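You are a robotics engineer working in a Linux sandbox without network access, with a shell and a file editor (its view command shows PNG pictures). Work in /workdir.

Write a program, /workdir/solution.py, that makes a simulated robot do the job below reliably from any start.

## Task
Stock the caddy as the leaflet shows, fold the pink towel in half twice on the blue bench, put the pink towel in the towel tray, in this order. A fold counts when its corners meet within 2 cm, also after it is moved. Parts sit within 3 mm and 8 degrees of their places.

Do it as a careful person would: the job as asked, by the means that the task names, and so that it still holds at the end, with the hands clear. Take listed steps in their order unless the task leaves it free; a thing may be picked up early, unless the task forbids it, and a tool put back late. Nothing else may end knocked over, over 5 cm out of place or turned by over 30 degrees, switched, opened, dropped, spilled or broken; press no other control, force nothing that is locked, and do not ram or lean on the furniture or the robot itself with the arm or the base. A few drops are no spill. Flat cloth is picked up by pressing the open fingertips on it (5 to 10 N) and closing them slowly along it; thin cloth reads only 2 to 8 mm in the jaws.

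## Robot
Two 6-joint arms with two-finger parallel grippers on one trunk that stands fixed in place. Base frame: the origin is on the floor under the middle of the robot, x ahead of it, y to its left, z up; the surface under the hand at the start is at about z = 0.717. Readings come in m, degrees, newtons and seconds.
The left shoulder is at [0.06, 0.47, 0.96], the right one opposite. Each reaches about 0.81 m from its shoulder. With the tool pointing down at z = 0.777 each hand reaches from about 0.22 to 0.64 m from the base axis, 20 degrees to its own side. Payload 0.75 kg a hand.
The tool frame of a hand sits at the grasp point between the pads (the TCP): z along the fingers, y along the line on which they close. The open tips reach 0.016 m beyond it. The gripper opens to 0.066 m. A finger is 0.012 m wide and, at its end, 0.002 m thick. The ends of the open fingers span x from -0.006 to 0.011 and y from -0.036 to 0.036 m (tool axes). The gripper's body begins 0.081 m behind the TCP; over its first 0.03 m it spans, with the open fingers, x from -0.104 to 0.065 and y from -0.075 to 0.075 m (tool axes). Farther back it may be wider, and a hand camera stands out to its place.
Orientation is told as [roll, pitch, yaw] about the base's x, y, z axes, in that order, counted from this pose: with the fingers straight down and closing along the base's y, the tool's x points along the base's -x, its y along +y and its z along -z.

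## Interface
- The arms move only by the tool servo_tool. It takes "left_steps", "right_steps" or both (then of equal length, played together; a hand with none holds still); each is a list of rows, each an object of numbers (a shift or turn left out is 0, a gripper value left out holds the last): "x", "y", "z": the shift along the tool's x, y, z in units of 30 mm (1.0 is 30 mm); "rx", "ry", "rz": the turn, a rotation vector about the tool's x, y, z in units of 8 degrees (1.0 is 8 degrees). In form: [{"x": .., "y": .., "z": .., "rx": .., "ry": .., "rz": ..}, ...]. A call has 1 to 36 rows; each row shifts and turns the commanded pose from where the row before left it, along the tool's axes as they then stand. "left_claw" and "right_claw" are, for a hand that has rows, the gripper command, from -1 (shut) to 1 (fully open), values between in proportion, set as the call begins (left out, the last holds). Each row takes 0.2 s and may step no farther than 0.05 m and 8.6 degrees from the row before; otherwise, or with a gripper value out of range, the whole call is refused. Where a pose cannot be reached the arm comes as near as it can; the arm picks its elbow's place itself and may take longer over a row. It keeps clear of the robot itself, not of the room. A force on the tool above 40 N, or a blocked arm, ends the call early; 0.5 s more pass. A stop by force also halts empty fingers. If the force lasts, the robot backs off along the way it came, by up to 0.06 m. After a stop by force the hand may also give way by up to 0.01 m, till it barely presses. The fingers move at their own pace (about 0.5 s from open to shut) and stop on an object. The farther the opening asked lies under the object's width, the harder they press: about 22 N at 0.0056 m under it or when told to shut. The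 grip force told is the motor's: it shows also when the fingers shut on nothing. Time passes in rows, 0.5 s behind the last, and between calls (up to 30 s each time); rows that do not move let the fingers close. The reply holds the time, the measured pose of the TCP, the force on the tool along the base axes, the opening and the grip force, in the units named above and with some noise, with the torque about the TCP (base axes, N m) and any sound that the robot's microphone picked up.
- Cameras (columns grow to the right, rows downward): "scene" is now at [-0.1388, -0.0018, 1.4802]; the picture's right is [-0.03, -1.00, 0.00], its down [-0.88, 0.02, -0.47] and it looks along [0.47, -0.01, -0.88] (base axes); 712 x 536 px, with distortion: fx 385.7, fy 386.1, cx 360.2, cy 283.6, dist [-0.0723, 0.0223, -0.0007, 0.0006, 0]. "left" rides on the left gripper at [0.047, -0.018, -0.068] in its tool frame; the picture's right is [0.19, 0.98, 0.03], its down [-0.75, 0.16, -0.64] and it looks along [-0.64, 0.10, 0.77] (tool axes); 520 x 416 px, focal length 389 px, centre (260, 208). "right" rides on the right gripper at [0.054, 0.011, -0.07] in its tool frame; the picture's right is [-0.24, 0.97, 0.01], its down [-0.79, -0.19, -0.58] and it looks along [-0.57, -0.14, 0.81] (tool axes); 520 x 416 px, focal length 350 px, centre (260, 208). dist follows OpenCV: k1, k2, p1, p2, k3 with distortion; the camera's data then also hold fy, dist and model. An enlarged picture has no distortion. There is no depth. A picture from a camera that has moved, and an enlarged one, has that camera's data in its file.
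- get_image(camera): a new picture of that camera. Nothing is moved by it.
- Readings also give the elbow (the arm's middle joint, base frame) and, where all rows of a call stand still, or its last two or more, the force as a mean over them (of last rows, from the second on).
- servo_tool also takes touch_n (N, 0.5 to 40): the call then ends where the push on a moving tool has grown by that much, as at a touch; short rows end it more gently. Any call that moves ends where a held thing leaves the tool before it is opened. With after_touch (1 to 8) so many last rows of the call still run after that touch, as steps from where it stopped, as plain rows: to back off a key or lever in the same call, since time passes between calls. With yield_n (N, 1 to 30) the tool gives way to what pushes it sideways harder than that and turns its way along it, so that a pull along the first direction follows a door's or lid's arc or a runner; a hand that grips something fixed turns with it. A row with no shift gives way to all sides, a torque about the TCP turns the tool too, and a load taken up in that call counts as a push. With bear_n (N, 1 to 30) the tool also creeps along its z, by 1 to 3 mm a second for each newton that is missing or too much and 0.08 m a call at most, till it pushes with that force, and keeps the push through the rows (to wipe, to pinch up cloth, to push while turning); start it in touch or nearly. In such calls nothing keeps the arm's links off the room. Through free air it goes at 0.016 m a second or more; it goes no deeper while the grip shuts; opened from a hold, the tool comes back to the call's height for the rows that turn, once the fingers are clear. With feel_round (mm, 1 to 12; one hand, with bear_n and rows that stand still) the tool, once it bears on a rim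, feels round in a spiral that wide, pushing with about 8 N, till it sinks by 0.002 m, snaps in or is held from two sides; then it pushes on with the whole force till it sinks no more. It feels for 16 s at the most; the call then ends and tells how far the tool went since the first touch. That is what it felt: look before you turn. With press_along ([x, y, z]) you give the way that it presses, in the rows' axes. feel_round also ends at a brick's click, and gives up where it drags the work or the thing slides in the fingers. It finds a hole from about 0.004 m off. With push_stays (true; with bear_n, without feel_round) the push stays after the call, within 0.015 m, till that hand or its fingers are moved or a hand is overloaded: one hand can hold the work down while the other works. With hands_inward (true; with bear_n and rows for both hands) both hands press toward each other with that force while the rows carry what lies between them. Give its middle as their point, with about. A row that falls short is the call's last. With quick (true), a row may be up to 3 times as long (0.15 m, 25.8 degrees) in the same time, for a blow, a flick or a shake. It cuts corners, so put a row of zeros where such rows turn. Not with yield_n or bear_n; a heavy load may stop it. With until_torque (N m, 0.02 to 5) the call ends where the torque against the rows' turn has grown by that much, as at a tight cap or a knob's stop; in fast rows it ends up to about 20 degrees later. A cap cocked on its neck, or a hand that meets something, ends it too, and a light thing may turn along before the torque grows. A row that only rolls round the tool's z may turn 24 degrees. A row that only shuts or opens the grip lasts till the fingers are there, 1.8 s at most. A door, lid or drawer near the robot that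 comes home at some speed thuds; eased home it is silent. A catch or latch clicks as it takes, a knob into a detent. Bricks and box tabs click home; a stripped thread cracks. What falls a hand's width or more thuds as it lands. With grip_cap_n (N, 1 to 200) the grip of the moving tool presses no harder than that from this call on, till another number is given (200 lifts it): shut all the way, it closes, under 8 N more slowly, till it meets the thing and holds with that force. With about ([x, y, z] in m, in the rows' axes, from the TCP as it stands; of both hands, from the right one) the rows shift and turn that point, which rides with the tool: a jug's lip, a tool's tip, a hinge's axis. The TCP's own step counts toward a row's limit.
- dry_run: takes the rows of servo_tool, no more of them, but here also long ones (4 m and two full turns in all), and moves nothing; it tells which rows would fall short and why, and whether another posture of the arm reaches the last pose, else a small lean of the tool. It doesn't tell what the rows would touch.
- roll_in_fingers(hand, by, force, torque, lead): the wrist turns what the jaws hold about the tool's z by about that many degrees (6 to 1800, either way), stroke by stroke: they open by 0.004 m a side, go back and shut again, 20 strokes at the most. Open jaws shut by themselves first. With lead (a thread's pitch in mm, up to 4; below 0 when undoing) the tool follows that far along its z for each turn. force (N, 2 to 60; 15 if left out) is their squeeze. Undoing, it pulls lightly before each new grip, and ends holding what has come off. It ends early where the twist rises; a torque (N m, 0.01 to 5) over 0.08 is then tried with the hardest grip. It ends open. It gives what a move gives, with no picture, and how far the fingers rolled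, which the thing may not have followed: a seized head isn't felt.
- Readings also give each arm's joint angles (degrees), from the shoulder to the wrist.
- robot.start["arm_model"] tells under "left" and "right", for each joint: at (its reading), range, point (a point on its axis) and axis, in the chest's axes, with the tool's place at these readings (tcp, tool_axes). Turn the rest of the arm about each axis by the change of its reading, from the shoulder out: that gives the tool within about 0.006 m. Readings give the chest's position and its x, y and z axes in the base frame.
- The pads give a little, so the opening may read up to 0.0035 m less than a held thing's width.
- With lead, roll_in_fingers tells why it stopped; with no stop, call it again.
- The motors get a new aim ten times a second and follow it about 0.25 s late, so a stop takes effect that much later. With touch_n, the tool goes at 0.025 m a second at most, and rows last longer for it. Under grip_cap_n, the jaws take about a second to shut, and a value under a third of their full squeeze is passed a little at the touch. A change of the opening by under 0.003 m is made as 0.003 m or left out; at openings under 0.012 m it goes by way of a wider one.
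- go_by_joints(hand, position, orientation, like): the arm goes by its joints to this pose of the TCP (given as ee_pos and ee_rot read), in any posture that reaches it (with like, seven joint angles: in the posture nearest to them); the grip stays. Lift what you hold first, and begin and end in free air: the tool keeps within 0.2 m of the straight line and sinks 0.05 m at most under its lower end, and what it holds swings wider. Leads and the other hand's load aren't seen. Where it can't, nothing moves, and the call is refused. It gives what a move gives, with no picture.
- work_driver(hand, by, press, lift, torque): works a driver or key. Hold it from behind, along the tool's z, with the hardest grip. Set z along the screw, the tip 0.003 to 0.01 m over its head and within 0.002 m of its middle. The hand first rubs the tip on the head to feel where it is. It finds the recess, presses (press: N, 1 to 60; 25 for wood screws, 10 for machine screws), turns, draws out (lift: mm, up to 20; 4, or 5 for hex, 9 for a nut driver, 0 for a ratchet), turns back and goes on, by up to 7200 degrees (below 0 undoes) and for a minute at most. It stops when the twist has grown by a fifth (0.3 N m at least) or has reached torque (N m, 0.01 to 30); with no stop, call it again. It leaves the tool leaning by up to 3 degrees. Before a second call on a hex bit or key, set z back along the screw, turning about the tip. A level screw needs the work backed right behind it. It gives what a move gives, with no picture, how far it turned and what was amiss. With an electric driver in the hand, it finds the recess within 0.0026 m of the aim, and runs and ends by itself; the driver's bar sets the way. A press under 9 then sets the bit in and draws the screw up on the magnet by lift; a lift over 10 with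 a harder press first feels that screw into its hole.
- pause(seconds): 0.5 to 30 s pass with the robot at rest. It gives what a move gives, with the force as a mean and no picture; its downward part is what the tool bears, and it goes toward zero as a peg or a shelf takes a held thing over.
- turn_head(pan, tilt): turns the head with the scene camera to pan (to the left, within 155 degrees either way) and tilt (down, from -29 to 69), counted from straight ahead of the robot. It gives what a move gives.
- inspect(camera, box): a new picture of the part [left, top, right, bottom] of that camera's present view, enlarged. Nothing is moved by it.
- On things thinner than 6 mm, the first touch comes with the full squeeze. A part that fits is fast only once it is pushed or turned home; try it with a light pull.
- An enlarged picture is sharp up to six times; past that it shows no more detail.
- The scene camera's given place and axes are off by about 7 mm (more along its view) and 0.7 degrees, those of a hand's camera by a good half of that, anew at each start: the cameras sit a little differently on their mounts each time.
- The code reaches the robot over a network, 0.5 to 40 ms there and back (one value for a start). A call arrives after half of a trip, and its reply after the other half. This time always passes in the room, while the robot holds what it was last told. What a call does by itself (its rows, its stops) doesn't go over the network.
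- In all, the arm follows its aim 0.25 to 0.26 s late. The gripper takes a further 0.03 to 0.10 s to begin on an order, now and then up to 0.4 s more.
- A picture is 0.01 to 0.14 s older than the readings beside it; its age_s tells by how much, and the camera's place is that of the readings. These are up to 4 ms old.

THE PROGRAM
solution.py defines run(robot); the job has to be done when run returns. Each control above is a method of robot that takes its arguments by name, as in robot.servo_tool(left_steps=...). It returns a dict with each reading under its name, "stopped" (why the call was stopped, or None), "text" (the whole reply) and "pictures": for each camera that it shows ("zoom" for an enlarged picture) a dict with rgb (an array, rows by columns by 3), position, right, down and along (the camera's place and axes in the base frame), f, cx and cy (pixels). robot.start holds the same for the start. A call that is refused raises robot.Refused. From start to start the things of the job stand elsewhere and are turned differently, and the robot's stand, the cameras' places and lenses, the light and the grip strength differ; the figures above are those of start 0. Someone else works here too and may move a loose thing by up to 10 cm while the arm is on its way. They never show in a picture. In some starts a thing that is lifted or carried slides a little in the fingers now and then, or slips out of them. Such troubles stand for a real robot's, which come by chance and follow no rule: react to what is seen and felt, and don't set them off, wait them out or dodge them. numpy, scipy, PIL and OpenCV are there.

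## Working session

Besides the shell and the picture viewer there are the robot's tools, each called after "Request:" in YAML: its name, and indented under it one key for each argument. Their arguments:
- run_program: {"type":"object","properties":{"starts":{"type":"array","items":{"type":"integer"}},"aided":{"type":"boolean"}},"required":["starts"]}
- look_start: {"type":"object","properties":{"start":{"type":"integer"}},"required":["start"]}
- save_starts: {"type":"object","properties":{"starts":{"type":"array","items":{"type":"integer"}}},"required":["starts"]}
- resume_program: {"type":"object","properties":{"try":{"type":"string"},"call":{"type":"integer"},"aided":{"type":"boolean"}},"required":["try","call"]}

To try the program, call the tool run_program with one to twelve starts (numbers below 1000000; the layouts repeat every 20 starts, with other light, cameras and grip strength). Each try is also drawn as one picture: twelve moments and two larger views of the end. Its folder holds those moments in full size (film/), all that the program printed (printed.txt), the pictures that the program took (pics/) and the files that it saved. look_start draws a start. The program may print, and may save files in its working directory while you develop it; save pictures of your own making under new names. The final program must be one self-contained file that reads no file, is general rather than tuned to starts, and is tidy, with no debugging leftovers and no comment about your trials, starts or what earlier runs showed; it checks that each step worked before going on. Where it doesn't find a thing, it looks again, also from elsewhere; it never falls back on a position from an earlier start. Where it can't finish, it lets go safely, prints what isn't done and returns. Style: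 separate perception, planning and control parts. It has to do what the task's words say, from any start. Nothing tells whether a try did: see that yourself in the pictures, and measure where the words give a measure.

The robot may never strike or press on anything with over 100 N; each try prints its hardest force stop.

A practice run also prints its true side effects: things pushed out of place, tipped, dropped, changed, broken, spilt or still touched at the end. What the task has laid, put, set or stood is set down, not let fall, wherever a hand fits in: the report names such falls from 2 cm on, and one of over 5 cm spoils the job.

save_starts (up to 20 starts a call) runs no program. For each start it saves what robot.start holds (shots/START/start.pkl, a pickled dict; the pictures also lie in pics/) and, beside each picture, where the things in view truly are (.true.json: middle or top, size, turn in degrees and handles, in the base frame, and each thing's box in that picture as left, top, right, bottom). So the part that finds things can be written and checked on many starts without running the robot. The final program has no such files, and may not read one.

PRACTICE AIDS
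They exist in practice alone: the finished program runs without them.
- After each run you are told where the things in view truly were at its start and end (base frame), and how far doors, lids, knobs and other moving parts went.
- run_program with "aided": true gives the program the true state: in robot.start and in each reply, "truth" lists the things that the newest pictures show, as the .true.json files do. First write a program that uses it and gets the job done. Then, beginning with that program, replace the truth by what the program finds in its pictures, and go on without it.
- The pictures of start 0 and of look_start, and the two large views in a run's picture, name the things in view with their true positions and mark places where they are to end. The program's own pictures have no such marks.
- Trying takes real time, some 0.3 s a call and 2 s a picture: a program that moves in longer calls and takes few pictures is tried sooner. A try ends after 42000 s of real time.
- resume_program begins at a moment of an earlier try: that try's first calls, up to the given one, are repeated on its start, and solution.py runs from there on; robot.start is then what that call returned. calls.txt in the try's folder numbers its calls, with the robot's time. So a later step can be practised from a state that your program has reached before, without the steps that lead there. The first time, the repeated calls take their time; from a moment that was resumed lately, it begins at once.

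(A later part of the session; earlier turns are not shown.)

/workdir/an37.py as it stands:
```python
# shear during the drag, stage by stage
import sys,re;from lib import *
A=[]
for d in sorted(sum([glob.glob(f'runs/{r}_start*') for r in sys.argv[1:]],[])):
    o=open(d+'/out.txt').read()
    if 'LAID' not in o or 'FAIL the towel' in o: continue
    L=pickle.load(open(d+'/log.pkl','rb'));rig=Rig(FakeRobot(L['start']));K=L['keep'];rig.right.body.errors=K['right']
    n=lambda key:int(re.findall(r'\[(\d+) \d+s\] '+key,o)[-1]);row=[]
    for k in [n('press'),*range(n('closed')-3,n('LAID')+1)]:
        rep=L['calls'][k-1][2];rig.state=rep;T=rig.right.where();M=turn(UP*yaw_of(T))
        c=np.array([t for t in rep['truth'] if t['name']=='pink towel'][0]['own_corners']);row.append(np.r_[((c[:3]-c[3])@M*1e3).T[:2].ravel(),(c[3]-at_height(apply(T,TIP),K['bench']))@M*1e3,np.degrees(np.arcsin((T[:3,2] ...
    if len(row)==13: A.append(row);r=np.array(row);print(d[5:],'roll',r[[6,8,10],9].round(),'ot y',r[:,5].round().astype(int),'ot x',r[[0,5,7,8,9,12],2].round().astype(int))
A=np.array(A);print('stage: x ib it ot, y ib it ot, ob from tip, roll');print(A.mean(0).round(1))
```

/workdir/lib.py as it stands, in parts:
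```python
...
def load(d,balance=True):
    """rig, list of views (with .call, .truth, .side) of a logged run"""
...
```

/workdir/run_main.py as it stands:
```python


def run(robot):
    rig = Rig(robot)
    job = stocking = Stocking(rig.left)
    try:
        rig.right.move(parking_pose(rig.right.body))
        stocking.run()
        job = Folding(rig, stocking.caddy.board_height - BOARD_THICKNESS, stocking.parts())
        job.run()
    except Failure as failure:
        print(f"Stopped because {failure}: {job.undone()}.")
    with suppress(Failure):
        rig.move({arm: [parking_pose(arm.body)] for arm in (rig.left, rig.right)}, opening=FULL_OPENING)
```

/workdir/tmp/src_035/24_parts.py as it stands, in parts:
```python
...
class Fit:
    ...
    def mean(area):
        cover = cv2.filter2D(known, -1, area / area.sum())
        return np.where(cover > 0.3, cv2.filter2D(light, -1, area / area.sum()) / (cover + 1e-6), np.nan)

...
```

Request:
run_program:
  starts: [110,111,112,113,114,115,116,117,118,119]

```text
start 110: the program ran to its end; ended at 555 s after 371 calls; force stops 0; side effects: none; picture: runs/057_start110/film.png
truly, at the start (base frame, m): mouthwash beaker middle [0.432, 0.282, 0.764], turned -89.0 degrees; polish tub middle [0.447, 0.37, 0.75], turned 130.0 degrees; brushing timer middle [0.362, 0.453, 0.763], turned 148.0 degrees; microbrush tube middle [0.357, 0.41, 0.76], turned -146.0 degrees; mixing pot middle [0.256, 0.431, 0.747], turned 135.0 degrees; mixing pot middle [0.288, 0.289, 0.747], turned 65.0 degrees; varnish bottle middle [0.322, 0.364, 0.758], turned 122.0 degrees; varnish bottle middle [0.281, 0.329, 0.758], turned -166.0 degrees; floss dispenser middle [0.391, 0.444, 0.751], turned -107.0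 degrees; pink towel middle [0.462, 0.03, 0.724], its own corners [[0.304, 0.185, 0.724], [0.308, -0.117, 0.726], [0.611, -0.12, 0.724], [0.608, 0.183, 0.724]], 100% lying open; blue bench top [0.587, 0.027, 0.721], turned -89.0 degrees; towel tray top [0.587, -0.276, 0.725], turned -85.0 degrees; hygiene set-up board middle [0.435, 0.359, 0.725], turned -89.0 degrees; hygiene caddy middle [0.548, 0.362, 0.741], turned -89.0 degrees
truly, at the end (base frame, m): mouthwash beaker middle [0.569, 0.436, 0.771], turned -58.0 degrees; polish tub middle [0.573, 0.375, 0.757], turned 130.0 degrees; brushing timer middle [0.577, 0.324, 0.77], turned 109.0 degrees; microbrush tube middle [0.577, 0.279, 0.768], turned 145.0 degrees; mixing pot middle [0.518, 0.278, 0.754], turned 56.0 degrees; mixing pot middle [0.518, 0.321, 0.754], turned 125.0 degrees; varnish bottle middle [0.514, 0.4, 0.766], turned 162.0 degrees; varnish bottle middle [0.515, 0.362, 0.766], turned 166.0 degrees; floss dispenser middle [0.511, 0.442, 0.759], turned -90.0 degrees; pink towel middle [0.586, -0.273, 0.739], its own corners [[0.653, -0.199, 0.735], [0.659, -0.204, 0.741], [0.666, -0.217, 0.749], [0.653, -0.203, 0.728]], 27% lying open; blue bench top [0.587, 0.027, 0.721], turned -89.0 degrees; towel tray top [0.587, -0.276, 0.725], turned -85.0 degrees; hygiene set-up board middle [0.435, 0.359, 0.725], turned -89.0 degrees; hygiene caddy middle [0.548, 0.362, 0.741], turned -89.0 degrees

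start 111: the program ran to its end; ended at 553 s after 373 calls; force stops 0; side effects: none; picture: runs/057_start111/film.png
truly, at the start (base frame, m): mouthwash beaker middle [0.489, 0.267, 0.756], turned -99.0 degrees; polish tub middle [0.53, 0.44, 0.741], turned 136.0 degrees; brushing timer middle [0.468, 0.371, 0.755], turned -67.0 degrees; microbrush tube middle [0.477, 0.468, 0.752], turned 24.0 degrees; mixing pot middle [0.383, 0.471, 0.738], turned -112.0 degrees; mixing pot middle [0.363, 0.281, 0.738], turned -83.0 degrees; varnish bottle middle [0.423, 0.375, 0.75], turned -24.0 degrees; varnish bottle middle [0.424, 0.277, 0.75], turned -99.0 degrees; floss dispenser middle [0.375, 0.384, 0.743], turned -85.0 degrees; pink towel middle [0.477, 0.018, 0.714], its own corners [[0.348, 0.198, 0.714], [0.3, -0.1, 0.716], [0.599, -0.154, 0.714], [0.647, 0.145, 0.714]], 100% lying open; blue bench top [0.599, -0.005, 0.712], turned -99.0 degrees; towel tray top [0.449, -0.337, 0.716], turned -100.0 degrees; hygiene set-up board middle [0.506, 0.348, 0.716], turned -99.0 degrees; hygiene caddy middle [0.61, 0.332, 0.732], turned -99.0 degrees; towel tray middle [0.449, -0.337, 0.722], turned -100.0 degrees
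truly, at the end (base frame, m): mouthwash beaker middle [0.645, 0.405, 0.764], turned -79.0 degrees; polish tub middle [0.638, 0.342, 0.749], turned 146.0 degrees; brushing timer middle [0.632, 0.289, 0.763], turned -98.0 degrees; microbrush tube middle [0.625, 0.242, 0.76], turned 4.0 degrees; mixing pot middle [0.563, 0.25, 0.746], turned -62.0 degrees; mixing pot middle [0.57, 0.295, 0.746], turned -14.0 degrees; varnish bottle middle [0.581, 0.378, 0.758], turned 55.0 degrees; varnish bottle middle [0.576, 0.339, 0.758], turned -19.0 degrees; floss dispenser middle [0.585, 0.422, 0.751], turned -100.0 degrees; pink towel middle [0.458, -0.324, 0.727], its own corners [[0.543, -0.271, 0.724], [0.541, -0.272, 0.73], [0.545, -0.286, 0.736], [0.536, -0.276, 0.718]], 26% lying open; blue bench top [0.599, -0.005, 0.712], turned -99.0 degrees; towel tray top [0.449, -0.337, 0.716], turned -100.0 degrees; towel tray middle [0.449, -0.337, 0.722], turned -100.0 degrees; hygiene set-up board middle [0.506, 0.348, 0.716], turned -99.0 degrees

start 112: the program ran to its end; ended at 552 s after 368 calls; force stops 0; side effects: none; picture: runs/057_start112/film.png
truly, at the start (base frame, m): mouthwash beaker middle [0.45, 0.199, 0.756], turned -89.0 degrees; polish tub middle [0.441, 0.383, 0.74], turned 134.0 degrees; brushing timer middle [0.407, 0.274, 0.755], turned 62.0 degrees; microbrush tube middle [0.35, 0.375, 0.752], turned -81.0 degrees; mixing pot middle [0.297, 0.303, 0.737], turned 12.0 degrees; mixing pot middle [0.335, 0.212, 0.737], turned -79.0 degrees; varnish bottle middle [0.349, 0.298, 0.75], turned -125.0 degrees; varnish bottle middle [0.383, 0.198, 0.75], turned -89.0 degrees; floss dispenser middle [0.459, 0.295, 0.742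], turned -85.0 degrees; pink towel middle [0.482, -0.05, 0.713], its own corners [[0.323, 0.104, 0.713], [0.329, -0.198, 0.714], [0.632, -0.199, 0.713], [0.627, 0.104, 0.713]], 100% lying open; blue bench top [0.607, -0.052, 0.71], turned -89.0 degrees; towel tray top [0.501, -0.331, 0.714], turned -90.0 degrees; hygiene set-up board middle [0.453, 0.279, 0.714], turned -89.0 degrees; hygiene caddy middle [0.559, 0.282, 0.731], turned -89.0 degrees
truly, at the end (base frame, m): mouthwash beaker middle [0.583, 0.366, 0.765], turned -58.0 degrees; polish tub middle [0.588, 0.297, 0.749], turned 125.0 degrees; brushing timer middle [0.592, 0.24, 0.764], turned 53.0 degrees; microbrush tube middle [0.593, 0.19, 0.761], turned -125.0 degrees; mixing pot middle [0.526, 0.187, 0.746], turned -36.0 degrees; mixing pot middle [0.525, 0.236, 0.746], turned 1.0 degrees; varnish bottle middle [0.521, 0.282, 0.759], turned -178.0 degrees; varnish bottle middle [0.52, 0.325, 0.759], turned 12.0 degrees; floss dispenser middle [0.516, 0.372, 0.751], turned -89.0 degrees; pink towel middle [0.5, -0.331, 0.726], its own corners [[0.565, -0.258, 0.723], [0.563, -0.258, 0.728], [0.566, -0.27, 0.735], [0.568, -0.264, 0.717]], 26% lying open; blue bench top [0.607, -0.052, 0.71], turned -89.0 degrees; towel tray middle [0.501, -0.331, 0.721], turned -90.0 degrees; hygiene set-up board middle [0.453, 0.279, 0.714], turned -89.0 degrees

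start 113: the program ran to its end; ended at 409 s after 266 calls; force stops 0; side effects: none; picture: runs/057_start113/film.png
truly, at the start (base frame, m): mouthwash beaker middle [0.448, 0.167, 0.77], turned -85.0 degrees; polish tub middle [0.419, 0.34, 0.754], turned 130.0 degrees; brushing timer middle [0.338, 0.342, 0.769], turned -54.0 degrees; microbrush tube middle [0.355, 0.302, 0.766], turned -30.0 degrees; mixing pot middle [0.294, 0.336, 0.751], turned -23.0 degrees; mixing pot middle [0.306, 0.175, 0.751], turned -157.0 degrees; varnish bottle middle [0.356, 0.257, 0.764], turned -39.0 degrees; varnish bottle middle [0.425, 0.247, 0.764], turned -85.0 degrees; floss dispenser middle [0.317, 0.215, 0.756], turned 147.0 degrees; pink towel middle [0.496, -0.073, 0.726], its own corners [[0.327, 0.07, 0.726], [0.352, -0.231, 0.728], [0.655, -0.212, 0.726], [0.63, 0.09, 0.726]], 100% lying open; blue bench top [0.62, -0.067, 0.723], turned -85.0 degrees; towel tray top [0.488, -0.42, 0.727], turned -86.0 degrees; hygiene set-up board middle [0.445, 0.253, 0.728], turned -85.0 degrees; hygiene caddy middle [0.552, 0.263, 0.745], turned -85.0 degrees
truly, at the end (base frame, m): mouthwash beaker middle [0.448, 0.167, 0.77], turned -85.0 degrees; polish tub middle [0.579, 0.281, 0.763], turned 49.0 degrees; brushing timer middle [0.338, 0.342, 0.769], turned -54.0 degrees; microbrush tube middle [0.354, 0.302, 0.766], turned -30.0 degrees; mixing pot middle [0.294, 0.336, 0.751], turned -23.0 degrees; mixing pot middle [0.305, 0.175, 0.751], turned -157.0 degrees; varnish bottle middle [0.356, 0.257, 0.764], turned -39.0 degrees; varnish bottle middle [0.425, 0.247, 0.764], turned -85.0 degrees; floss dispenser middle [0.317, 0.215, 0.756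], turned 147.0 degrees; pink towel middle [0.496, -0.073, 0.726], its own corners [[0.327, 0.07, 0.726], [0.352, -0.231, 0.728], [0.655, -0.212, 0.726], [0.63, 0.09, 0.726]], 100% lying open; blue bench top [0.62, -0.067, 0.723], turned -85.0 degrees; towel tray top [0.488, -0.42, 0.727], turned -86.0 degrees; towel tray middle [0.488, -0.42, 0.734], turned -86.0 degrees; hygiene set-up board middle [0.445, 0.253, 0.728], turned -85.0 degrees
Stopped because the polish tub does not sit in its hole: 9 parts are not in the caddy, the towel is not folded and not in the tray.

start 114: the program ran to its end; ended at 560 s after 367 calls; force stops 0; side effects: none; picture: runs/057_start114/film.png
truly, at the start (base frame, m): mouthwash beaker middle [0.45, 0.255, 0.766], turned -83.0 degrees; polish tub middle [0.443, 0.421, 0.75], turned -3.0 degrees; brushing timer middle [0.421, 0.363, 0.765], turned 175.0 degrees; microbrush tube middle [0.369, 0.429, 0.762], turned 104.0 degrees; mixing pot middle [0.297, 0.424, 0.747], turned 100.0 degrees; mixing pot middle [0.335, 0.224, 0.747], turned 64.0 degrees; varnish bottle middle [0.344, 0.329, 0.76], turned 165.0 degrees; varnish bottle middle [0.377, 0.246, 0.76], turned -83.0 degrees; floss dispenser middle [0.288, 0.287, 0.752], turned 54.0 degrees; pink towel middle [0.505, 0.011, 0.722], its own corners [[0.332, 0.15, 0.722], [0.366, -0.151, 0.723], [0.668, -0.124, 0.722], [0.635, 0.177, 0.722]], 100% lying open; blue bench top [0.629, 0.02, 0.719], turned -83.0 degrees; towel tray top [0.567, -0.314, 0.723], turned -80.0 degrees; hygiene set-up board middle [0.446, 0.336, 0.723], turned -83.0 degrees; hygiene caddy middle [0.561, 0.349, 0.74], turned -83.0 degrees
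truly, at the end (base frame, m): mouthwash beaker middle [0.577, 0.436, 0.775], turned -58.0 degrees; polish tub middle [0.588, 0.368, 0.759], turned -98.0 degrees; brushing timer middle [0.597, 0.31, 0.774], turned 160.0 degrees; microbrush tube middle [0.603, 0.26, 0.77], turned 89.0 degrees; mixing pot middle [0.537, 0.251, 0.755], turned 26.0 degrees; mixing pot middle [0.531, 0.3, 0.755], turned 159.0 degrees; varnish bottle middle [0.519, 0.389, 0.768], turned -70.0 degrees; varnish bottle middle [0.524, 0.346, 0.768], turned -157.0 degrees; floss dispenser middle [0.509, 0.436, 0.761], turned 96.0 degrees; pink towel middle [0.568, -0.31, 0.735], its own corners [[0.63, -0.234, 0.731], [0.624, -0.228, 0.736], [0.63, -0.243, 0.743], [0.627, -0.237, 0.726]], 25% lying open; blue bench top [0.629, 0.02, 0.719], turned -83.0 degrees; towel tray top [0.567, -0.314, 0.723], turned -80.0 degrees; hygiene set-up board middle [0.446, 0.336, 0.723], turned -83.0 degrees; hygiene caddy middle [0.561, 0.349, 0.74], turned -83.0 degrees

start 115: the program ran to its end; ended at 584 s after 377 calls; force stops 0; side effects: none; picture: runs/057_start115/film.png
truly, at the start (base frame, m): mouthwash beaker middle [0.478, 0.239, 0.766], turned -93.0 degrees; polish tub middle [0.447, 0.402, 0.752], turned 108.0 degrees; brushing timer middle [0.502, 0.309, 0.765], turned -172.0 degrees; microbrush tube middle [0.514, 0.362, 0.762], turned -27.0 degrees; mixing pot middle [0.367, 0.376, 0.749], turned 179.0 degrees; mixing pot middle [0.341, 0.258, 0.749], turned -159.0 degrees; varnish bottle middle [0.407, 0.331, 0.76], turned -87.0 degrees; varnish bottle middle [0.343, 0.442, 0.76], turned -34.0 degrees; floss dispenser middle [0.341, 0.346, 0.753],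 turned -48.0 degrees; pink towel middle [0.491, -0.01, 0.726], its own corners [[0.344, 0.156, 0.726], [0.326, -0.145, 0.727], [0.629, -0.17, 0.726], [0.647, 0.132, 0.726]], 100% lying open; blue bench top [0.615, -0.021, 0.723], turned -93.0 degrees; towel tray top [0.498, -0.347, 0.727], turned -84.0 degrees; hygiene set-up board middle [0.487, 0.321, 0.727], turned -93.0 degrees; hygiene caddy middle [0.593, 0.315, 0.743], turned -93.0 degrees
truly, at the end (base frame, m): mouthwash beaker middle [0.62, 0.389, 0.774], turned -66.0 degrees; polish tub middle [0.62, 0.328, 0.759], turned 104.0 degrees; brushing timer middle [0.619, 0.276, 0.773], turned 165.0 degrees; microbrush tube middle [0.616, 0.23, 0.77], turned 0.0 degrees; mixing pot middle [0.559, 0.276, 0.756], turned -96.0 degrees; mixing pot middle [0.556, 0.232, 0.756], turned -63.0 degrees; varnish bottle middle [0.561, 0.357, 0.768], turned -1.0 degrees; varnish bottle middle [0.559, 0.318, 0.768], turned -118.0 degrees; floss dispenser middle [0.56, 0.4, 0.761], turned -94.0 degrees; pink towel middle [0.496, -0.351, 0.74], its own corners [[0.56, -0.27, 0.735], [0.556, -0.268, 0.741], [0.563, -0.28, 0.748], [0.555, -0.282, 0.73]], 27% lying open; blue bench top [0.615, -0.021, 0.723], turned -93.0 degrees; towel tray top [0.498, -0.347, 0.727], turned -84.0 degrees; towel tray middle [0.498, -0.347, 0.734], turned -84.0 degrees; hygiene set-up board middle [0.487, 0.321, 0.727], turned -93.0 degrees; hygiene caddy middle [0.593, 0.315, 0.743], turned -93.0 degrees

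start 116: the program ran to its end; ended at 549 s after 371 calls; force stops 0; side effects: none; picture: runs/057_start116/film.png
truly, at the start (base frame, m): mouthwash beaker middle [0.447, 0.243, 0.767], turned -92.0 degrees; polish tub middle [0.456, 0.429, 0.751], turned -87.0 degrees; brushing timer middle [0.401, 0.336, 0.765], turned 27.0 degrees; microbrush tube middle [0.4, 0.417, 0.762], turned -144.0 degrees; mixing pot middle [0.308, 0.429, 0.748], turned 29.0 degrees; mixing pot middle [0.318, 0.263, 0.748], turned -139.0 degrees; varnish bottle middle [0.354, 0.423, 0.76], turned -133.0 degrees; varnish bottle middle [0.356, 0.37, 0.76], turned 160.0 degrees; floss dispenser middle [0.303, 0.337, 0.753], turned 98.0 degrees; pink towel middle [0.463, -0.003, 0.725], its own corners [[0.314, 0.162, 0.725], [0.299, -0.14, 0.726], [0.602, -0.161, 0.725], [0.617, 0.141, 0.725]], 100% lying open; blue bench top [0.587, -0.013, 0.722], turned -92.0 degrees; towel tray top [0.434, -0.321, 0.726], turned -132.0 degrees; hygiene set-up board middle [0.456, 0.328, 0.726], turned -92.0 degrees; hygiene caddy middle [0.575, 0.323, 0.742], turned -92.0 degrees; towel tray middle [0.434, -0.321, 0.732], turned -132.0 degrees
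truly, at the end (base frame, m): mouthwash beaker middle [0.603, 0.401, 0.775], turned -64.0 degrees; polish tub middle [0.603, 0.336, 0.759], turned -99.0 degrees; brushing timer middle [0.603, 0.28, 0.774], turned 15.0 degrees; microbrush tube middle [0.602, 0.232, 0.771], turned -156.0 degrees; mixing pot middle [0.538, 0.234, 0.756], turned -53.0 degrees; mixing pot middle [0.54, 0.281, 0.756], turned -40.0 degrees; varnish bottle middle [0.542, 0.366, 0.769], turned -34.0 degrees; varnish bottle middle [0.54, 0.325, 0.769], turned 88.0 degrees; floss dispenser middle [0.54, 0.411, 0.761], turned 87.0 degrees; pink towel middle [0.442, -0.309, 0.738], its own corners [[0.454, -0.209, 0.734], [0.452, -0.207, 0.739], [0.466, -0.219, 0.746], [0.46, -0.213, 0.729]], 27% lying open; blue bench top [0.587, -0.013, 0.722], turned -92.0 degrees; towel tray top [0.434, -0.321, 0.726], turned -132.0 degrees; towel tray middle [0.434, -0.321, 0.732], turned -132.0 degrees; hygiene set-up board middle [0.456, 0.328, 0.726], turned -92.0 degrees; hygiene caddy middle [0.575, 0.323, 0.742], turned -92.0 degrees

start 117: the program ran to its end; ended at 547 s after 369 calls; force stops 0; side effects: none; picture: runs/057_start117/film.png
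truly, at the start (base frame, m): mouthwash beaker middle [0.453, 0.275, 0.764], turned -91.0 degrees; polish tub middle [0.443, 0.45, 0.749], turned -71.0 degrees; brushing timer middle [0.453, 0.394, 0.763], turned -136.0 degrees; microbrush tube middle [0.331, 0.306, 0.76], turned 155.0 degrees; mixing pot middle [0.299, 0.429, 0.746], turned 151.0 degrees; mixing pot middle [0.314, 0.346, 0.746], turned -38.0 degrees; varnish bottle middle [0.381, 0.392, 0.758], turned 13.0 degrees; varnish bottle middle [0.434, 0.356, 0.758], turned 16.0 degrees; floss dispenser middle [0.318, 0.395, 0.751], turned 21.0 degrees; pink towel middle [0.474, 0.029, 0.723], its own corners [[0.322, 0.189, 0.723], [0.315, -0.113, 0.725], [0.618, -0.126, 0.723], [0.625, 0.177, 0.723]], 100% lying open; blue bench top [0.599, 0.022, 0.72], turned -91.0 degrees; towel tray top [0.511, -0.298, 0.724], turned -105.0 degrees; hygiene set-up board middle [0.459, 0.359, 0.724], turned -91.0 degrees; hygiene caddy middle [0.564, 0.357, 0.74], turned -91.0 degrees; towel tray middle [0.511, -0.298, 0.73], turned -105.0 degrees
truly, at the end (base frame, m): mouthwash beaker middle [0.589, 0.434, 0.772], turned -61.0 degrees; polish tub middle [0.592, 0.371, 0.757], turned -32.0 degrees; brushing timer middle [0.593, 0.317, 0.771], turned -176.0 degrees; microbrush tube middle [0.591, 0.27, 0.768], turned -125.0 degrees; mixing pot middle [0.53, 0.271, 0.754], turned -139.0 degrees; mixing pot middle [0.53, 0.316, 0.754], turned 1.0 degrees; varnish bottle middle [0.529, 0.358, 0.766], turned -67.0 degrees; varnish bottle middle [0.53, 0.399, 0.766], turned 105.0 degrees; floss dispenser middle [0.527, 0.442, 0.759], turned 89.0 degrees; pink towel middle [0.521, -0.294, 0.737], its own corners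 [[0.609, -0.245, 0.733], [0.611, -0.245, 0.738], [0.61, -0.263, 0.744], [0.606, -0.25, 0.727]], 28% lying open; blue bench top [0.599, 0.022, 0.72], turned -91.0 degrees; towel tray top [0.511, -0.298, 0.724], turned -105.0 degrees; hygiene set-up board middle [0.459, 0.359, 0.724], turned -91.0 degrees; hygiene caddy middle [0.564, 0.357, 0.74], turned -91.0 degrees; towel tray middle [0.511, -0.298, 0.73], turned -105.0 degrees

start 118: the program ran to its end; ended at 548 s after 375 calls; force stops 0; side effects: none; picture: runs/057_start118/film.png
truly, at the start (base frame, m): mouthwash beaker middle [0.498, 0.259, 0.757], turned -96.0 degrees; polish tub middle [0.508, 0.4, 0.743], turned 95.0 degrees; brushing timer middle [0.521, 0.332, 0.756], turned 154.0 degrees; microbrush tube middle [0.403, 0.347, 0.754], turned 105.0 degrees; mixing pot middle [0.38, 0.434, 0.74], turned 142.0 degrees; mixing pot middle [0.34, 0.307, 0.74], turned 101.0 degrees; varnish bottle middle [0.456, 0.41, 0.752], turned 54.0 degrees; varnish bottle middle [0.423, 0.268, 0.752], turned -96.0 degrees; floss dispenser middle [0.345, 0.367, 0.745], turned 125.0 degrees; pink towel middle [0.496, 0.004, 0.718], its own corners [[0.359, 0.179, 0.718], [0.323, -0.122, 0.719], [0.624, -0.163, 0.718], [0.66, 0.137, 0.718]], 100% lying open; blue bench top [0.619, -0.014, 0.715], turned -96.0 degrees; towel tray top [0.465, -0.328, 0.72], turned -84.0 degrees; hygiene set-up board middle [0.511, 0.335, 0.719], turned -96.0 degrees; hygiene caddy middle [0.628, 0.322, 0.735], turned -96.0 degrees
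truly, at the end (base frame, m): mouthwash beaker middle [0.658, 0.393, 0.765], turned -73.0 degrees; polish tub middle [0.655, 0.332, 0.751], turned 98.0 degrees; brushing timer middle [0.651, 0.28, 0.764], turned 138.0 degrees; microbrush tube middle [0.647, 0.236, 0.761], turned 88.0 degrees; mixing pot middle [0.592, 0.285, 0.748], turned -144.0 degrees; mixing pot middle [0.587, 0.242, 0.748], turned 154.0 degrees; varnish bottle middle [0.599, 0.364, 0.759], turned 128.0 degrees; varnish bottle middle [0.595, 0.326, 0.759], turned -13.0 degrees; floss dispenser middle [0.601, 0.406, 0.753], turned 83.0 degrees; pink towel middle [0.475, -0.319, 0.732], its own corners [[0.55, -0.257, 0.728], [0.553, -0.262, 0.734], [0.555, -0.269, 0.739], [0.546, -0.255, 0.722]], 25% lying open; blue bench top [0.619, -0.014, 0.715], turned -96.0 degrees; towel tray top [0.465, -0.328, 0.72], turned -84.0 degrees; towel tray middle [0.465, -0.328, 0.726], turned -84.0 degrees; hygiene set-up board middle [0.511, 0.335, 0.719], turned -96.0 degrees

start 119: the program ran to its end; ended at 608 s after 403 calls; force stops 0; side effects: none; picture: runs/057_start119/film.png
truly, at the start (base frame, m): mouthwash beaker middle [0.44, 0.272, 0.769], turned -86.0 degrees; polish tub middle [0.357, 0.426, 0.755], turned -86.0 degrees; brushing timer middle [0.423, 0.332, 0.768], turned -26.0 degrees; microbrush tube middle [0.427, 0.421, 0.766], turned -171.0 degrees; mixing pot middle [0.295, 0.433, 0.753], turned -43.0 degrees; mixing pot middle [0.28, 0.392, 0.753], turned 55.0 degrees; varnish bottle middle [0.369, 0.384, 0.764], turned -30.0 degrees; varnish bottle middle [0.368, 0.267, 0.764], turned -86.0 degrees; floss dispenser middle [0.295, 0.326, 0.757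], turned 138.0 degrees; pink towel middle [0.483, 0.021, 0.732], its own corners [[0.317, 0.167, 0.731], [0.347, -0.134, 0.737], [0.638, -0.121, 0.731], [0.62, 0.181, 0.731]], 100% lying open; blue bench top [0.607, 0.025, 0.728], turned -86.0 degrees; towel tray top [0.454, -0.232, 0.732], turned -107.0 degrees; hygiene set-up board middle [0.439, 0.349, 0.732], turned -86.0 degrees; hygiene caddy middle [0.553, 0.357, 0.747], turned -86.0 degrees; towel tray middle [0.454, -0.232, 0.738], turned -107.0 degrees
truly, at the end (base frame, m): mouthwash beaker middle [0.57, 0.431, 0.777], turned -62.0 degrees; polish tub middle [0.577, 0.371, 0.763], turned -42.0 degrees; brushing timer middle [0.582, 0.321, 0.776], turned -53.0 degrees; microbrush tube middle [0.585, 0.278, 0.773], turned -179.0 degrees; mixing pot middle [0.527, 0.273, 0.76], turned -129.0 degrees; mixing pot middle [0.525, 0.316, 0.76], turned 78.0 degrees; varnish bottle middle [0.517, 0.393, 0.771], turned 63.0 degrees; varnish bottle middle [0.52, 0.356, 0.771], turned -143.0 degrees; floss dispenser middle [0.512, 0.433, 0.765], turned 93.0 degrees; pink towel middle [0.459, -0.257, 0.744], its own corners [[0.53, -0.187, 0.74], [0.523, -0.183, 0.745], [0.53, -0.197, 0.752], [0.533, -0.196, 0.735]], 26% lying open; blue bench top [0.607, 0.025, 0.728], turned -86.0 degrees; towel tray top [0.455, -0.263, 0.732], turned -89.0 degrees; hygiene set-up board middle [0.439, 0.349, 0.732], turned -86.0 degrees; hygiene caddy middle [0.553, 0.357, 0.747], turned -86.0 degrees; towel tray middle [0.455, -0.263, 0.738], turned -89.0 degrees
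```

```bash
cd /workdir && sed -i 's/^A=np.array(A);print/A=np.array(A);np.save("tmp\/A37.npy",A);print/' an37.py && python3 an37.py 053 055 056 >/dev/null && cat > an44.py <<'E'
import numpy as np
A=np.load('tmp/A37.npy')
def reg(n,y,**X):
    M=np.c_[tuple(x-np.mean(x) for x in X.values())+(np.ones(len(y)),)];k=np.linalg.lstsq(M,y,rcond=None)[0];r=y-M@k;s=r.std()*np.sqrt(len(y)/(len(y)-len(k)));e=s*np.sqrt(np.diag(np.linalg.inv(M.T@M)))
    print(n,' '.join('%s %.2f(%.2f)'%z for z in zip([*X,'mean'],k,e)),'res %.1f of %.1f'%(s,y.std()))
D=A[:,-1]-A[:,0];roll=-(A[:,7,9]+A[:,8,9])/2;w=A[:,0,5]-A[:,0,3];print(roll.mean(),roll.std())
for n,y in(('ib',D[:,3]),('it',D[:,4]),('ot',D[:,5]),('ot-ib',D[:,5]-D[:,3]),('ot-it',D[:,5]-D[:,4]),('x ot-ib',D[:,2]-D[:,0]),('x ot-it',D[:,2]-D[:,1])): reg(n,y,roll=roll,w=w,x=A[:,0,2]-A[:,0,0],px=A[:,0,6])
E
python3 an44.py; ./build.sh run_main.py; cat src/50_task.py | sed -n '/def plan_next\|def stock\|def seat\|def check/,+32p' | head -120
```

```text
32.639386978424554 7.913423023774435
ib roll 0.13(0.07) w 0.01(0.11) x 0.06(0.13) px -0.02(0.09) mean -6.74(0.44) res 2.6 of 2.6
it roll 0.29(0.08) w 0.05(0.13) x 0.14(0.16) px -0.12(0.10) mean -6.09(0.52) res 3.0 of 3.5
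ot roll 0.31(0.11) w -0.22(0.18) x -0.16(0.22) px -0.28(0.14) mean -7.34(0.72) res 4.2 of 5.0
ot-ib roll 0.18(0.08) w -0.23(0.13) x -0.22(0.15) px -0.26(0.10) mean -0.60(0.51) res 3.0 of 3.6
ot-it roll 0.02(0.06) w -0.27(0.10) x -0.30(0.13) px -0.16(0.08) mean -1.25(0.42) res 2.4 of 2.7
x ot-ib roll 0.03(0.05) w -0.03(0.08) x -0.02(0.10) px 0.12(0.07) mean 5.34(0.34) res 2.0 of 2.0
x ot-it roll -0.00(0.04) w 0.16(0.07) x 0.22(0.09) px 0.02(0.06) mean 3.61(0.29) res 1.7 of 1.8
    def seated(self, but=None):
        return [self.caddy.part_in(hole) for hole in without(self.filled, but)]

    def parts(self):
        return self.loose + self.seated()

    def clear_height(self):
        """Above the tops of all parts."""
        tops = [part.hull()[:, 2].max() for part in (self.caddy.part_in(HOLES[0]), *self.loose)]
        return max(tops) + 0.014

    def stands_on_board(self, part):
        return part.tilt < 0.07 and abs(part.foot[2] - self.caddy.board_height) < 0.005

    def measure(self):
        """Finds the caddy and the parts, and calibrates the arm on them."""
        arm, height = self.arm, TOLD_BENCH_HEIGHT + 0.03
        for farther in (0.0, 0.03, -0.02):
            view, caddy = search_caddy(arm, arm.look(), height)
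            arm.balance = arm.balance * board_balance(view, caddy)
            middle = view.on_level(view.project(caddy.frame[:3, 3]), height)
            views = [look_at(arm, middle, distance + farther, *angles, height + 0.12)
                     for distance, *angles in CALIBRATION_LOOKS]
            found = [(v, v.project(seen.point(RING_CENTRES)))
                     for v in (view, *views) if (seen := find_caddy(v, height))]
            if len(found) < 6:
                continue
            self.caddy, miss = calibrate_on_caddy(self.body, views, found, caddy)
            note("calib", len(found), miss, np.degrees(self.body.errors[:6]), self.body.errors[6:] * 1e3, self.caddy.scale, self.caddy.frame[:3, 3] * 1e3)
            if miss < 2.0:
                board_views = self.survey()
                self.caddy, miss = calibrate_on_caddy(self.body, views + board_views, found, self.caddy,
                                                      list(filter(self.stands_on_board, self.loose)))
    def seat(self, part, hole):
        self.loose.remove(part)
        part = self.approach(part, plan_seating(self.body, part, self.caddy, hole, self.parts()))
        plan = plan_seating(self.body, part, self.caddy, hole, self.parts())
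        self.take(part, plan)
        in_caddy = inverse(self.caddy.frame) @ plan.goal
        self.carry(plan.goal)
        self.aim(in_caddy)
        self.enter(self.caddy.frame @ in_caddy)
        self.set_down(self.caddy.frame @ in_caddy)
        self.check_seat(hole)

    def approach(self, part, plan):
        """The part as it is seen from close by."""
        hand = tips_at(part.middle, 0.0) if plan.take is None else plan.take
        self.arm.move(self.over(drawn_back(hand)), rest=3, opening=FULL_OPENING)
        fit = fit_part(part, [self.arm.look()], standing_freedom(part.kind), self.parts())
        note(part.kind.name, "hover", fit.agreeing, fit.sought, (fit.part.foot - part.foot) * 1e3)
        if fit.share < 0.4:
            raise Failure(f"the {part.kind.name} is not where it was")
        return fit.part

    def take(self, part, plan):
        arm, hand = self.arm, plan.take
        if plan.merit < -0.012:
            raise Failure(f"the fingers cannot get at the {part.kind.name}")
        note("PLAN", part.kind.colour, mm(plan.merit), [np.degrees([yaw_of(T), np.arcsin(T[:3, 2] @ heading(yaw_of(T)))]).round() for T in (hand, plan.goal @ inverse(part.frame) @ hand)], round(np.degrees(part.tilt)), round(np.degrees(part.at(plan.goal).tilt)))
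        by_way = [self.over(plumb(hand))] if part.tilt >= UPRIGHT else []
        arm.move(*by_way, self.over(hand), opening=opening_for(part, hand, TAKING_PLAY))
        over = part.hull()[:, 2].max() + 0.005 - apply(hand, TIP)[2]
        if not arm.lower(hand, (over + 0.012, over, 0.007, 0.0)) or arm.miss(hand, TIP)[1] > 0.007:
            raise Failure(f"the fingers did not get round the {part.kind.name}")
        note("at grasp", np.array(arm.miss(hand, TIP)) * 1e3)
    def check_hold(self):
        self.last_foot = apply(self.arm.where(), self.held.foot)
        if not self.holds():
            raise Failure(f"the {self.held.kind.name} is not in the hand")

    def see_in_hand(self):
        self.check_hold()
        view = self.arm.look()
        self.held = fit_held_part(self.held, view, self.parts())
        return view

    def has_entered(self):
        """Whether the held part is in its hole, rather than pushed back through the fingers."""
        view = self.arm.look()
        held = fit_held_part(replace(self.held, seated=True), view, self.parts())
        return max(apply(view.tool, [held.foot, self.held.foot])[:, 2]) < self.caddy.top - 0.004

    def hand_for(self, goal, above=0.0):
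        """The hand's pose with the held part in this frame, or so far above it."""
        return shifted(goal @ inverse(self.held.frame), UP * above)

    def carry(self, goal):
        way = carry_way(self.body, self.held, self.arm.where(), self.hand_for(goal), self.caddy, self.parts())
        for piece in (way[:1], *np.array_split(way[1:], len(way) // 6)):
            whole = self.arm.move(*piece, speed=0.08)
            note("way", np.array(self.arm.miss(piece[-1], self.held.foot)) * 1e3)
            self.check_hold()
            if not whole:
                raise Failure(f"the {self.held.kind.name} met something on its way")

    def aim(self, in_caddy):
        """Sees, from over the hole, how the part sits in the hand and where exactly the caddy is."""
        over = self.hand_for(self.caddy.frame @ in_caddy, HOLE_DEPTH * self.caddy.scale + 0.026)
    def check_seat(self, hole):
        self.arm.move(drawn_back(self.arm.where()), rest=4, opening=FULL_OPENING)
        if seat_evidence([self.arm.look()], self.caddy, hole, self.parts()) < 0.65:
            raise Failure(f"the {KINDS[hole[0]].name} does not sit in its hole")
        self.filled.append(hole)

    def check_all(self):
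        view = self.look(*CADDY_LOOK)
        if any(seat_evidence([view], self.caddy, hole, self.seated(hole)) < 0.5 for hole in HOLES):
            raise Failure("a part no longer sits in its hole")

    def let_go(self):
        """Sets down what the hand still holds, and lifts the hand clear."""
        arm = self.arm
        if self.holds():
            part = self.held.at(arm.where() @ self.held.frame)
            with suppress(Failure):
                self.put_down(part.resting_at(free_spots(part, self.caddy, self.parts(), 1)[0]).frame)
        self.held = None
        arm.grip(arm.opening() + 0.008)
        arm.move(shifted(self.over(arm.where()), 0.02 * UP), speed=0.08)
```

Request:
run_program:
  starts: [113]
  aided: true

```text
start 113: the program ran to its end; ended at 566 s after 376 calls; force stops 0; side effects: none; picture: runs/058_start113/film.png
truly, at the start (base frame, m): mouthwash beaker middle [0.448, 0.167, 0.77], turned -85.0 degrees; polish tub middle [0.419, 0.34, 0.754], turned 130.0 degrees; brushing timer middle [0.338, 0.342, 0.769], turned -54.0 degrees; microbrush tube middle [0.355, 0.302, 0.766], turned -30.0 degrees; mixing pot middle [0.294, 0.336, 0.751], turned -23.0 degrees; mixing pot middle [0.306, 0.175, 0.751], turned -157.0 degrees; varnish bottle middle [0.356, 0.257, 0.764], turned -39.0 degrees; varnish bottle middle [0.425, 0.247, 0.764], turned -85.0 degrees; floss dispenser middle [0.317, 0.215, 0.756], turned 147.0 degrees; pink towel middle [0.496, -0.073, 0.726], its own corners [[0.327, 0.07, 0.726], [0.352, -0.231, 0.728], [0.655, -0.212, 0.726], [0.63, 0.09, 0.726]], 100% lying open; blue bench top [0.62, -0.067, 0.723], turned -85.0 degrees; towel tray top [0.488, -0.42, 0.727], turned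 -86.0 degrees; hygiene set-up board middle [0.445, 0.253, 0.728], turned -85.0 degrees; hygiene caddy middle [0.552, 0.263, 0.745], turned -85.0 degrees
truly, at the end (base frame, m): mouthwash beaker middle [0.57, 0.348, 0.779], turned -58.0 degrees; polish tub middle [0.58, 0.281, 0.763], turned 126.0 degrees; brushing timer middle [0.587, 0.223, 0.778], turned -58.0 degrees; microbrush tube middle [0.592, 0.174, 0.774], turned -145.0 degrees; mixing pot middle [0.527, 0.167, 0.76], turned -66.0 degrees; mixing pot middle [0.522, 0.215, 0.76], turned -50.0 degrees; varnish bottle middle [0.512, 0.303, 0.772], turned 66.0 degrees; varnish bottle middle [0.515, 0.261, 0.772], turned -129.0 degrees; floss dispenser middle [0.504, 0.349, 0.765], turned -85.0 degrees; pink towel middle [0.493, -0.422, 0.74], its own corners [[0.572, -0.359, 0.736], [0.568, -0.359, 0.742], [0.567, -0.369, 0.749], [0.572, -0.362, 0.73]], 26% lying open; blue bench top [0.62, -0.067, 0.723], turned -85.0 degrees; towel tray top [0.488, -0.42, 0.727], turned -86.0 degrees; towel tray middle [0.488, -0.42, 0.734], turned -86.0 degrees; hygiene set-up board middle [0.445, 0.253, 0.728], turned -85.0 degrees
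```

```bash
cd /workdir && grep -vE "cand|way|seat (blue|red|yell|oran|purp|whit)" runs/058_start113/out.txt | cut -c1-130 | head -34; sed -n '/^def seat_evidence/,/^def [a-r]/p' src/24_parts.py; sed -n '/^def paint_strength\|^def paint_of\|how much a pixel looks like a part/,+12p' src/24_parts.py; grep -n "HUES" -A4 src/05_models.py src/20_view.py | head -12
```

```text
[16 24s] calib 8 0.3016 [0.0 0.1 0.1 -3.6 -1.6 0.2] [1.2 -5.4 2.5 -9.4 2.7 -3.2] 1.059 [560.8 274.3 757.0]
[18 29s] caddy 275 275 274 [0.2 0.1 0.0]
[26 39s] seat green 6 238 [1.2 -0.6 -0.1]
[26 39s] BOARD 0 9 []
[26 39s] calib 8 0.438 [0.0 0.2 0.0 -3.5 -1.6 0.6] [1.5 -5.4 2.5 -9.7 -0.5 -3.2] 1.057 [560.2 274.8 756.3]
[26 39s] seat green 6 182 [1.8 0.1 -0.1]
[26 39s] BOARD 0 9 []
[28 56s] polish tub hover 68 98 [-0.5 -0.2 0.7]
[28 56s] PLAN green 11 [array([-10.0, 0.0]), array([-14.0, 0.0])] 0 0
[33 62s] at grasp [1.1 -1.1]
[39 71s] in hand 0.79 heart [0.5 0.1 0.6] foot [0.5 -0.3 0.6] tilt [0.9 0.4]
[39 71s] caddy 54 54 55 [-0.1 0.0 0.0]
[41 72s] in hand 0.83 heart [-0.0 0.0 0.0] foot [-0.0 -0.1 0.0] tilt [-0.4 0.2]
[43 75s] entering [1.1 0.1 -4.4] [-2.3, 0.9, 3.3]
[44 75s] in hand 0.75 heart [0.0 0.0 -0.0] foot [0.3 -0.1 -0.0] tilt [0.4 0.1]
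[45 76s] home [0.3 0.7 -0.4] [-2.9, 1.1, 1.2]
[50 82s] seat green 54 54 [0.1 0.7 0.5]
[52 84s] mouthwash beaker hover 116 178 [-0.9 -0.3 0.6]
[52 84s] PLAN blue 12 [array([-40.0, 0.0]), array([-14.0, 0.0])] 0 0
[57 90s] at grasp [0.3 -0.3]
[63 101s] in hand 0.66 heart [0.0 -0.0 -0.1] foot [-0.0 -0.4 -0.1] tilt [0.3 0.6]
[63 101s] caddy 12 41 44 [0.1 0.1 -0.0]
[65 102s] in hand 0.66 heart [0.0 -0.0 -0.0] foot [0.0 0.0 -0.0] tilt [-0.5 0.4]
[67 105s] entering [-0.5 0.1 -7.7] [0.1, -0.4, 0.1]
[68 105s] in hand 0.73 heart [0.1 0.0 -0.0] foot [0.2 0.1 -0.0] tilt [0.2 -0.3]
[69 106s] home [-0.2 0.1 -0.8] [0.5, -0.9, 4.3]
[76 117s] microbrush tube hover 55 58 [-0.6 -0.0 0.3]
[76 117s] PLAN yellow 7 [array([90.0, 16.0]), array([-24.0, 16.0])] 0 0
[81 123s] at grasp [0.9 1.3]
[89 136s] in hand 0.76 heart [-0.2 -0.0 -0.1] foot [-0.2 -0.2 -0.1] tilt [0.6 0.1]
[89 136s] caddy 28 28 29 [-0.1 -0.2 -0.0]
[91 137s] in hand 0.77 heart [0.0 0.0 -0.0] foot [-0.0 0.0 -0.0] tilt [-0.4 -0.2]
[93 139s] entering [0.0 0.2 -4.1] [1.5, -1.0, 1.0]
[94 139s] in hand 0.75 heart [0.0 -0.0 -0.1] foot [0.0 -0.0 -0.1] tilt [0.0 -0.0]
def seat_evidence(views, caddy, hole, others):
    """From zero to one: how well the views show this hole's part seated in it."""
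    part = caddy.part_in(hole)
    fit = fit_part(part, views, [0.003, 0.003, 0.002, 0, 0, 0.05 * any(part.kind.core)], others, (0.003, 0.001))
    off = fit.part.foot - part.foot
    note("seat", hole[0], fit.agreeing, fit.sought, off * 1e3)
    return fit.agreeing / (fit.sought + 5) * (np.abs(off).max() < 0.004)


def track_caddy(view, caddy, seated, others):
    """The caddy, moved a little onto the rings in this view; None if it is no longer there."""
    free = cv2.erode(view.beside([*seated, *others]), np.ones((15, 15), np.uint8))
    rings = np.array([[x, y, 0] + radius * circle(40) for _, x, y, radius in RINGS])
    sought = np.sum(sample(free, view.project(caddy.point(rings))) > 0.99)
    points, pixels, normals = trace_rings(view, inverse(caddy.frame) @ view.camera, caddy.scale, 4)
    seen = pick(free, pixels) > 0

    def frame_for(z):
        return caddy.frame @ pose([0.002 * z[0], 0.002 * z[1], 0], turn(UP * 0.003 * z[2]))

    def misses(z):
        return ((view.project(apply(frame_for(z), points)) - pixels) * normals).sum(1)[seen]

    z = least_squares(lambda z: np.r_[softened(misses(z), 1.5), 4 * z], np.zeros(3)).x
    on_rings = np.sum(np.abs(misses(z)) < 2)
    fits = [fit_part(part, [view], [0.002, 0.002, 0, 0, 0, 0], [*without(seated, part), *others], (0.002,))
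            for part in seated]
    agreeing, sought = on_rings + sum(f.agreeing for f in fits), sought + sum(f.sought for f in fits)
    note("caddy", on_rings, agreeing, sought, z * [2, 2, .17])
    if agreeing < 0.35 * (sought - 20):
        return None
    return Caddy(frame_for(z), caddy.scale) if on_rings >= 30 else caddy


class Search:
    """Seeks parts of one kind in several views, apart from the parts that are known."""
    CELL = 0.003

    def __init__(self, kind, views, caddy, known):
        self.model = Part(kind, caddy.scale, np.eye(4))
        self.views, self.caddy, self.known = views, caddy, known
        self.free = [view.beside(known) for view in views]
        # A clear edge of the paint is a step of about one in these.
        self.paints = [np.maximum(cv2.blur(view.rgb.min(2), (3, 3)), 85) / 35 if kind.colour == "white"
                       else np.float32(2.5 * likeness(view.hsv, kind.colour) * view.hsv[..., 1])
                       for view in views]

    def spots(self, count):
        """The places where the views agree best on a blob of the paint."""
        grids = np.array([plane_grid(self.caddy.frame @ pose([-0.1, -0.06, z]), 0.26, 0.23, self.CELL)
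                          for z in np.arange(-0.015, 0.06, 0.012)])
        scores, blur = [], 0.3 * self.model.size[:2].mean() / self.CELL
        for grid in grids:
            pixels = [view.project(grid) for view in self.views]
            seen, paint = (ndimage.gaussian_filter(sum(map(sample, images, pixels)), blur)
                           for images in (self.free, map(np.multiply, self.free, self.paints)))
            (xx, xy), (_, yy) = map(np.gradient, np.gradient(paint / (seen + 1e-6)))
            scores.append((-(xx + yy) / 2 - np.hypot((xx - yy) / 2, xy)) * np.clip(seen - 0.7, 0, 2))
        return [grids[p] for p in peaks(np.array(scores), (13, 9, 9), 0.002, count)]

    def placed(self, attitude, spot, levels):
        """How clearly, and where near the spot, a part in this attitude rests on one of the levels."""
        part = self.model.turned_to(attitude).resting_at(at_height(spot, levels[0]))
        shifts = np.array([plane_grid(pose(UP * (level - levels[0])), 0.028, 0.028, 0.0035)
                           for level in levels]).reshape(-1, 3)
        steps, counts = np.zeros(len(shifts)), 30.0
        for view, free, paint in zip(self.views, self.free, self.paints):
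            _, pixels, normals = (column[::2] for column in visible_edges(part, view, []))
            if len(pixels):
                pixels = pixels + (view.project(part.middle + shifts) - view.project(part.middle))[:, None]
                out = normals * 0.003 * view.focal / np.linalg.norm(part.middle - view.camera[:3, 3])
                seen = sample(free, pixels + out)
                step = np.clip(sample(paint, pixels - out) - sample(paint, pixels + out), -0.5, 1.0)
                steps, counts = steps + (seen * step).sum(1), counts + seen.sum(1)
        best = np.argmax(steps / counts)
        return (steps / counts)[best], part.at(shifted(part.frame, shifts[best]))

    def best_fits(self, attitudes, spot, levels, freedom, count):
        guesses = sorted((self.placed(attitude, spot, levels) for attitude in attitudes), key=lambda g: -g[0])
        return [fit_part(part, self.views, freedom, self.known, WIDE_SPANS)
                for score, part in guesses[:count] if score > 0.12]

    def standing(self):
        """Fits of parts that stand on the board."""
        kind = self.model.kind
        return [fit for spot in self.spots(kind.count + 4)
                for fit in self.best_fits(upright_attitudes(kind), spot, [self.caddy.board_height],
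                                          standing_freedom(kind), 2)]

    def fallen(self):
        """Fits of parts that stand, lean or lie on the bench, the board or the caddy."""
        kind, fits = self.model.kind, []
        levels = self.caddy.board_height + np.arange(-1, 4) * BOARD_THICKNESS * self.caddy.scale
        for spot in self.spots(kind.count + 2):
            fits += self.best_fits(fallen_attitudes(kind), spot, levels, fallen_freedom(kind), 5)
            for level in levels:
                fits += self.best_fits(upright_attitudes(kind), spot, [level], fallen_freedom(kind) / 4, 1)
        return fits


def upright_attitudes(kind):
    return [turn(UP * yaw) for yaw in np.radians(np.arange(0, 180 if any(kind.core) else 1, 15))]


def fallen_attitudes(kind):
    """From zero to one: how much a pixel looks like a part of this colour."""
    if colour == "white":
        return np.clip((0.3 - hsv[..., 1]) / 0.1, 0, 1) * np.clip(hsv[..., 2] / 0.15 - 1, 0, 1)
    least = 0.4 if colour == "blue" else 0.2
    return (hue_match(hsv, HUES[colour][0], 1.2 * HUES[colour][1])
            * np.clip((hsv[..., 1] - least) / 0.2, 0, 1) * (hsv[..., 2] > 0.08))


def expected_edges(part, view):
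    """Points and tangents (part frame) where the part's colour would end, seen from this view."""
    hoops = part.hoops()
    outward = cross_section(part.kind.core)[1]
    around = np.cross(UP, outward)
src/05_models.py:28:HUES = {"blue": (220, 22), "green": (142, 28), "red": (2, 13), "yellow": (51, 13),
src/05_models.py-29-        "orange": (27, 11), "purple": (264, 22)}
src/05_models.py-30-# The grey to which a camera's picture of the board is balanced.
src/05_models.py-31-BOARD_GREY = np.array([125.0, 128.0, 130.0])
src/05_models.py-32-BOARD_THICKNESS = 0.008
```

```bash
cd /workdir && ls runs/057_start113/pics/*.png | wc -l; grep -n get_image runs/057_start113/calls.txt | cut -d: -f1 | tr '\n' ' '; sed -n '26,62p' runs/057_start113/calls.txt | cut -c1-40 | tr '\n' ';'; ls runs/057_start113/pics | head -4; python3 - <<'E'
import cv2,glob,numpy as np
f=sorted(glob.glob('/workdir/runs/057_start113/pics/*left.png'))
ims=[]
for x in f[12:42]:
    i=cv2.resize(cv2.imread(x),(260,208),interpolation=cv2.INTER_AREA);cv2.putText(i,x[-12:-9],(5,15),0,.5,(0,255,255));ims.append(i)
cv2.imwrite('/workdir/tmp/m.png',np.vstack([np.hstack(ims[i:i+6]) for i in range(0,30,6)]))
E
```

```text
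81
2 4 6 8 10 12 14 16 18 20 22 24 26 28 39 41 46 49 52 58 63 65 67 69 71 73 75 77 86 94 105 107 110 119 124 126 128 130 132 134 136 138 140 150 152 155 161 166 168 170 172 174 176 178 180 182 192 194 198 207 212 214 216 218 220 222 224 226 228 238 240 243 252 257 259 261 263 265 26 39.2 s get_image;27 57.2 s servo_tool;28 57.2 s get_image;29 58.5 s servo_tool;30 59.9 s servo_tool;31 60.8 s servo_tool;32 62.1 s servo_tool;33 63.1 s servo_tool;34 65.0 s servo_tool;35 66.1 s servo_tool;36 69.0 s servo_tool;37 71.2 s servo_tool;38 72.7 s servo_tool;39 72.8 s get_image;40 75.3 s servo_tool;41 75.3 s get_image;42 77.7 s servo_tool;43 79.0 s servo_tool;44 80.4 s servo_tool;45 81.8 s servo_tool;46 81.8 s get_image;47 84.3 s servo_tool;48 85.5 s servo_tool;49 85.5 s get_image;50 88.1 s servo_tool;51 89.5 s servo_tool;52 89.5 s get_image;53 92.0 s servo_tool;54 93.5 s servo_tool;55 94.8 s servo_tool;56 96.4 s servo_tool;57 98.1 s servo_tool;58 98.2 s get_image;59 99.1 s servo_tool;60 100.3 s servo_tool;61 101.2 s servo_tool;62 103.2 s servo_tool;000_left.json
000_left.png
000_right.json
000_right.png
```

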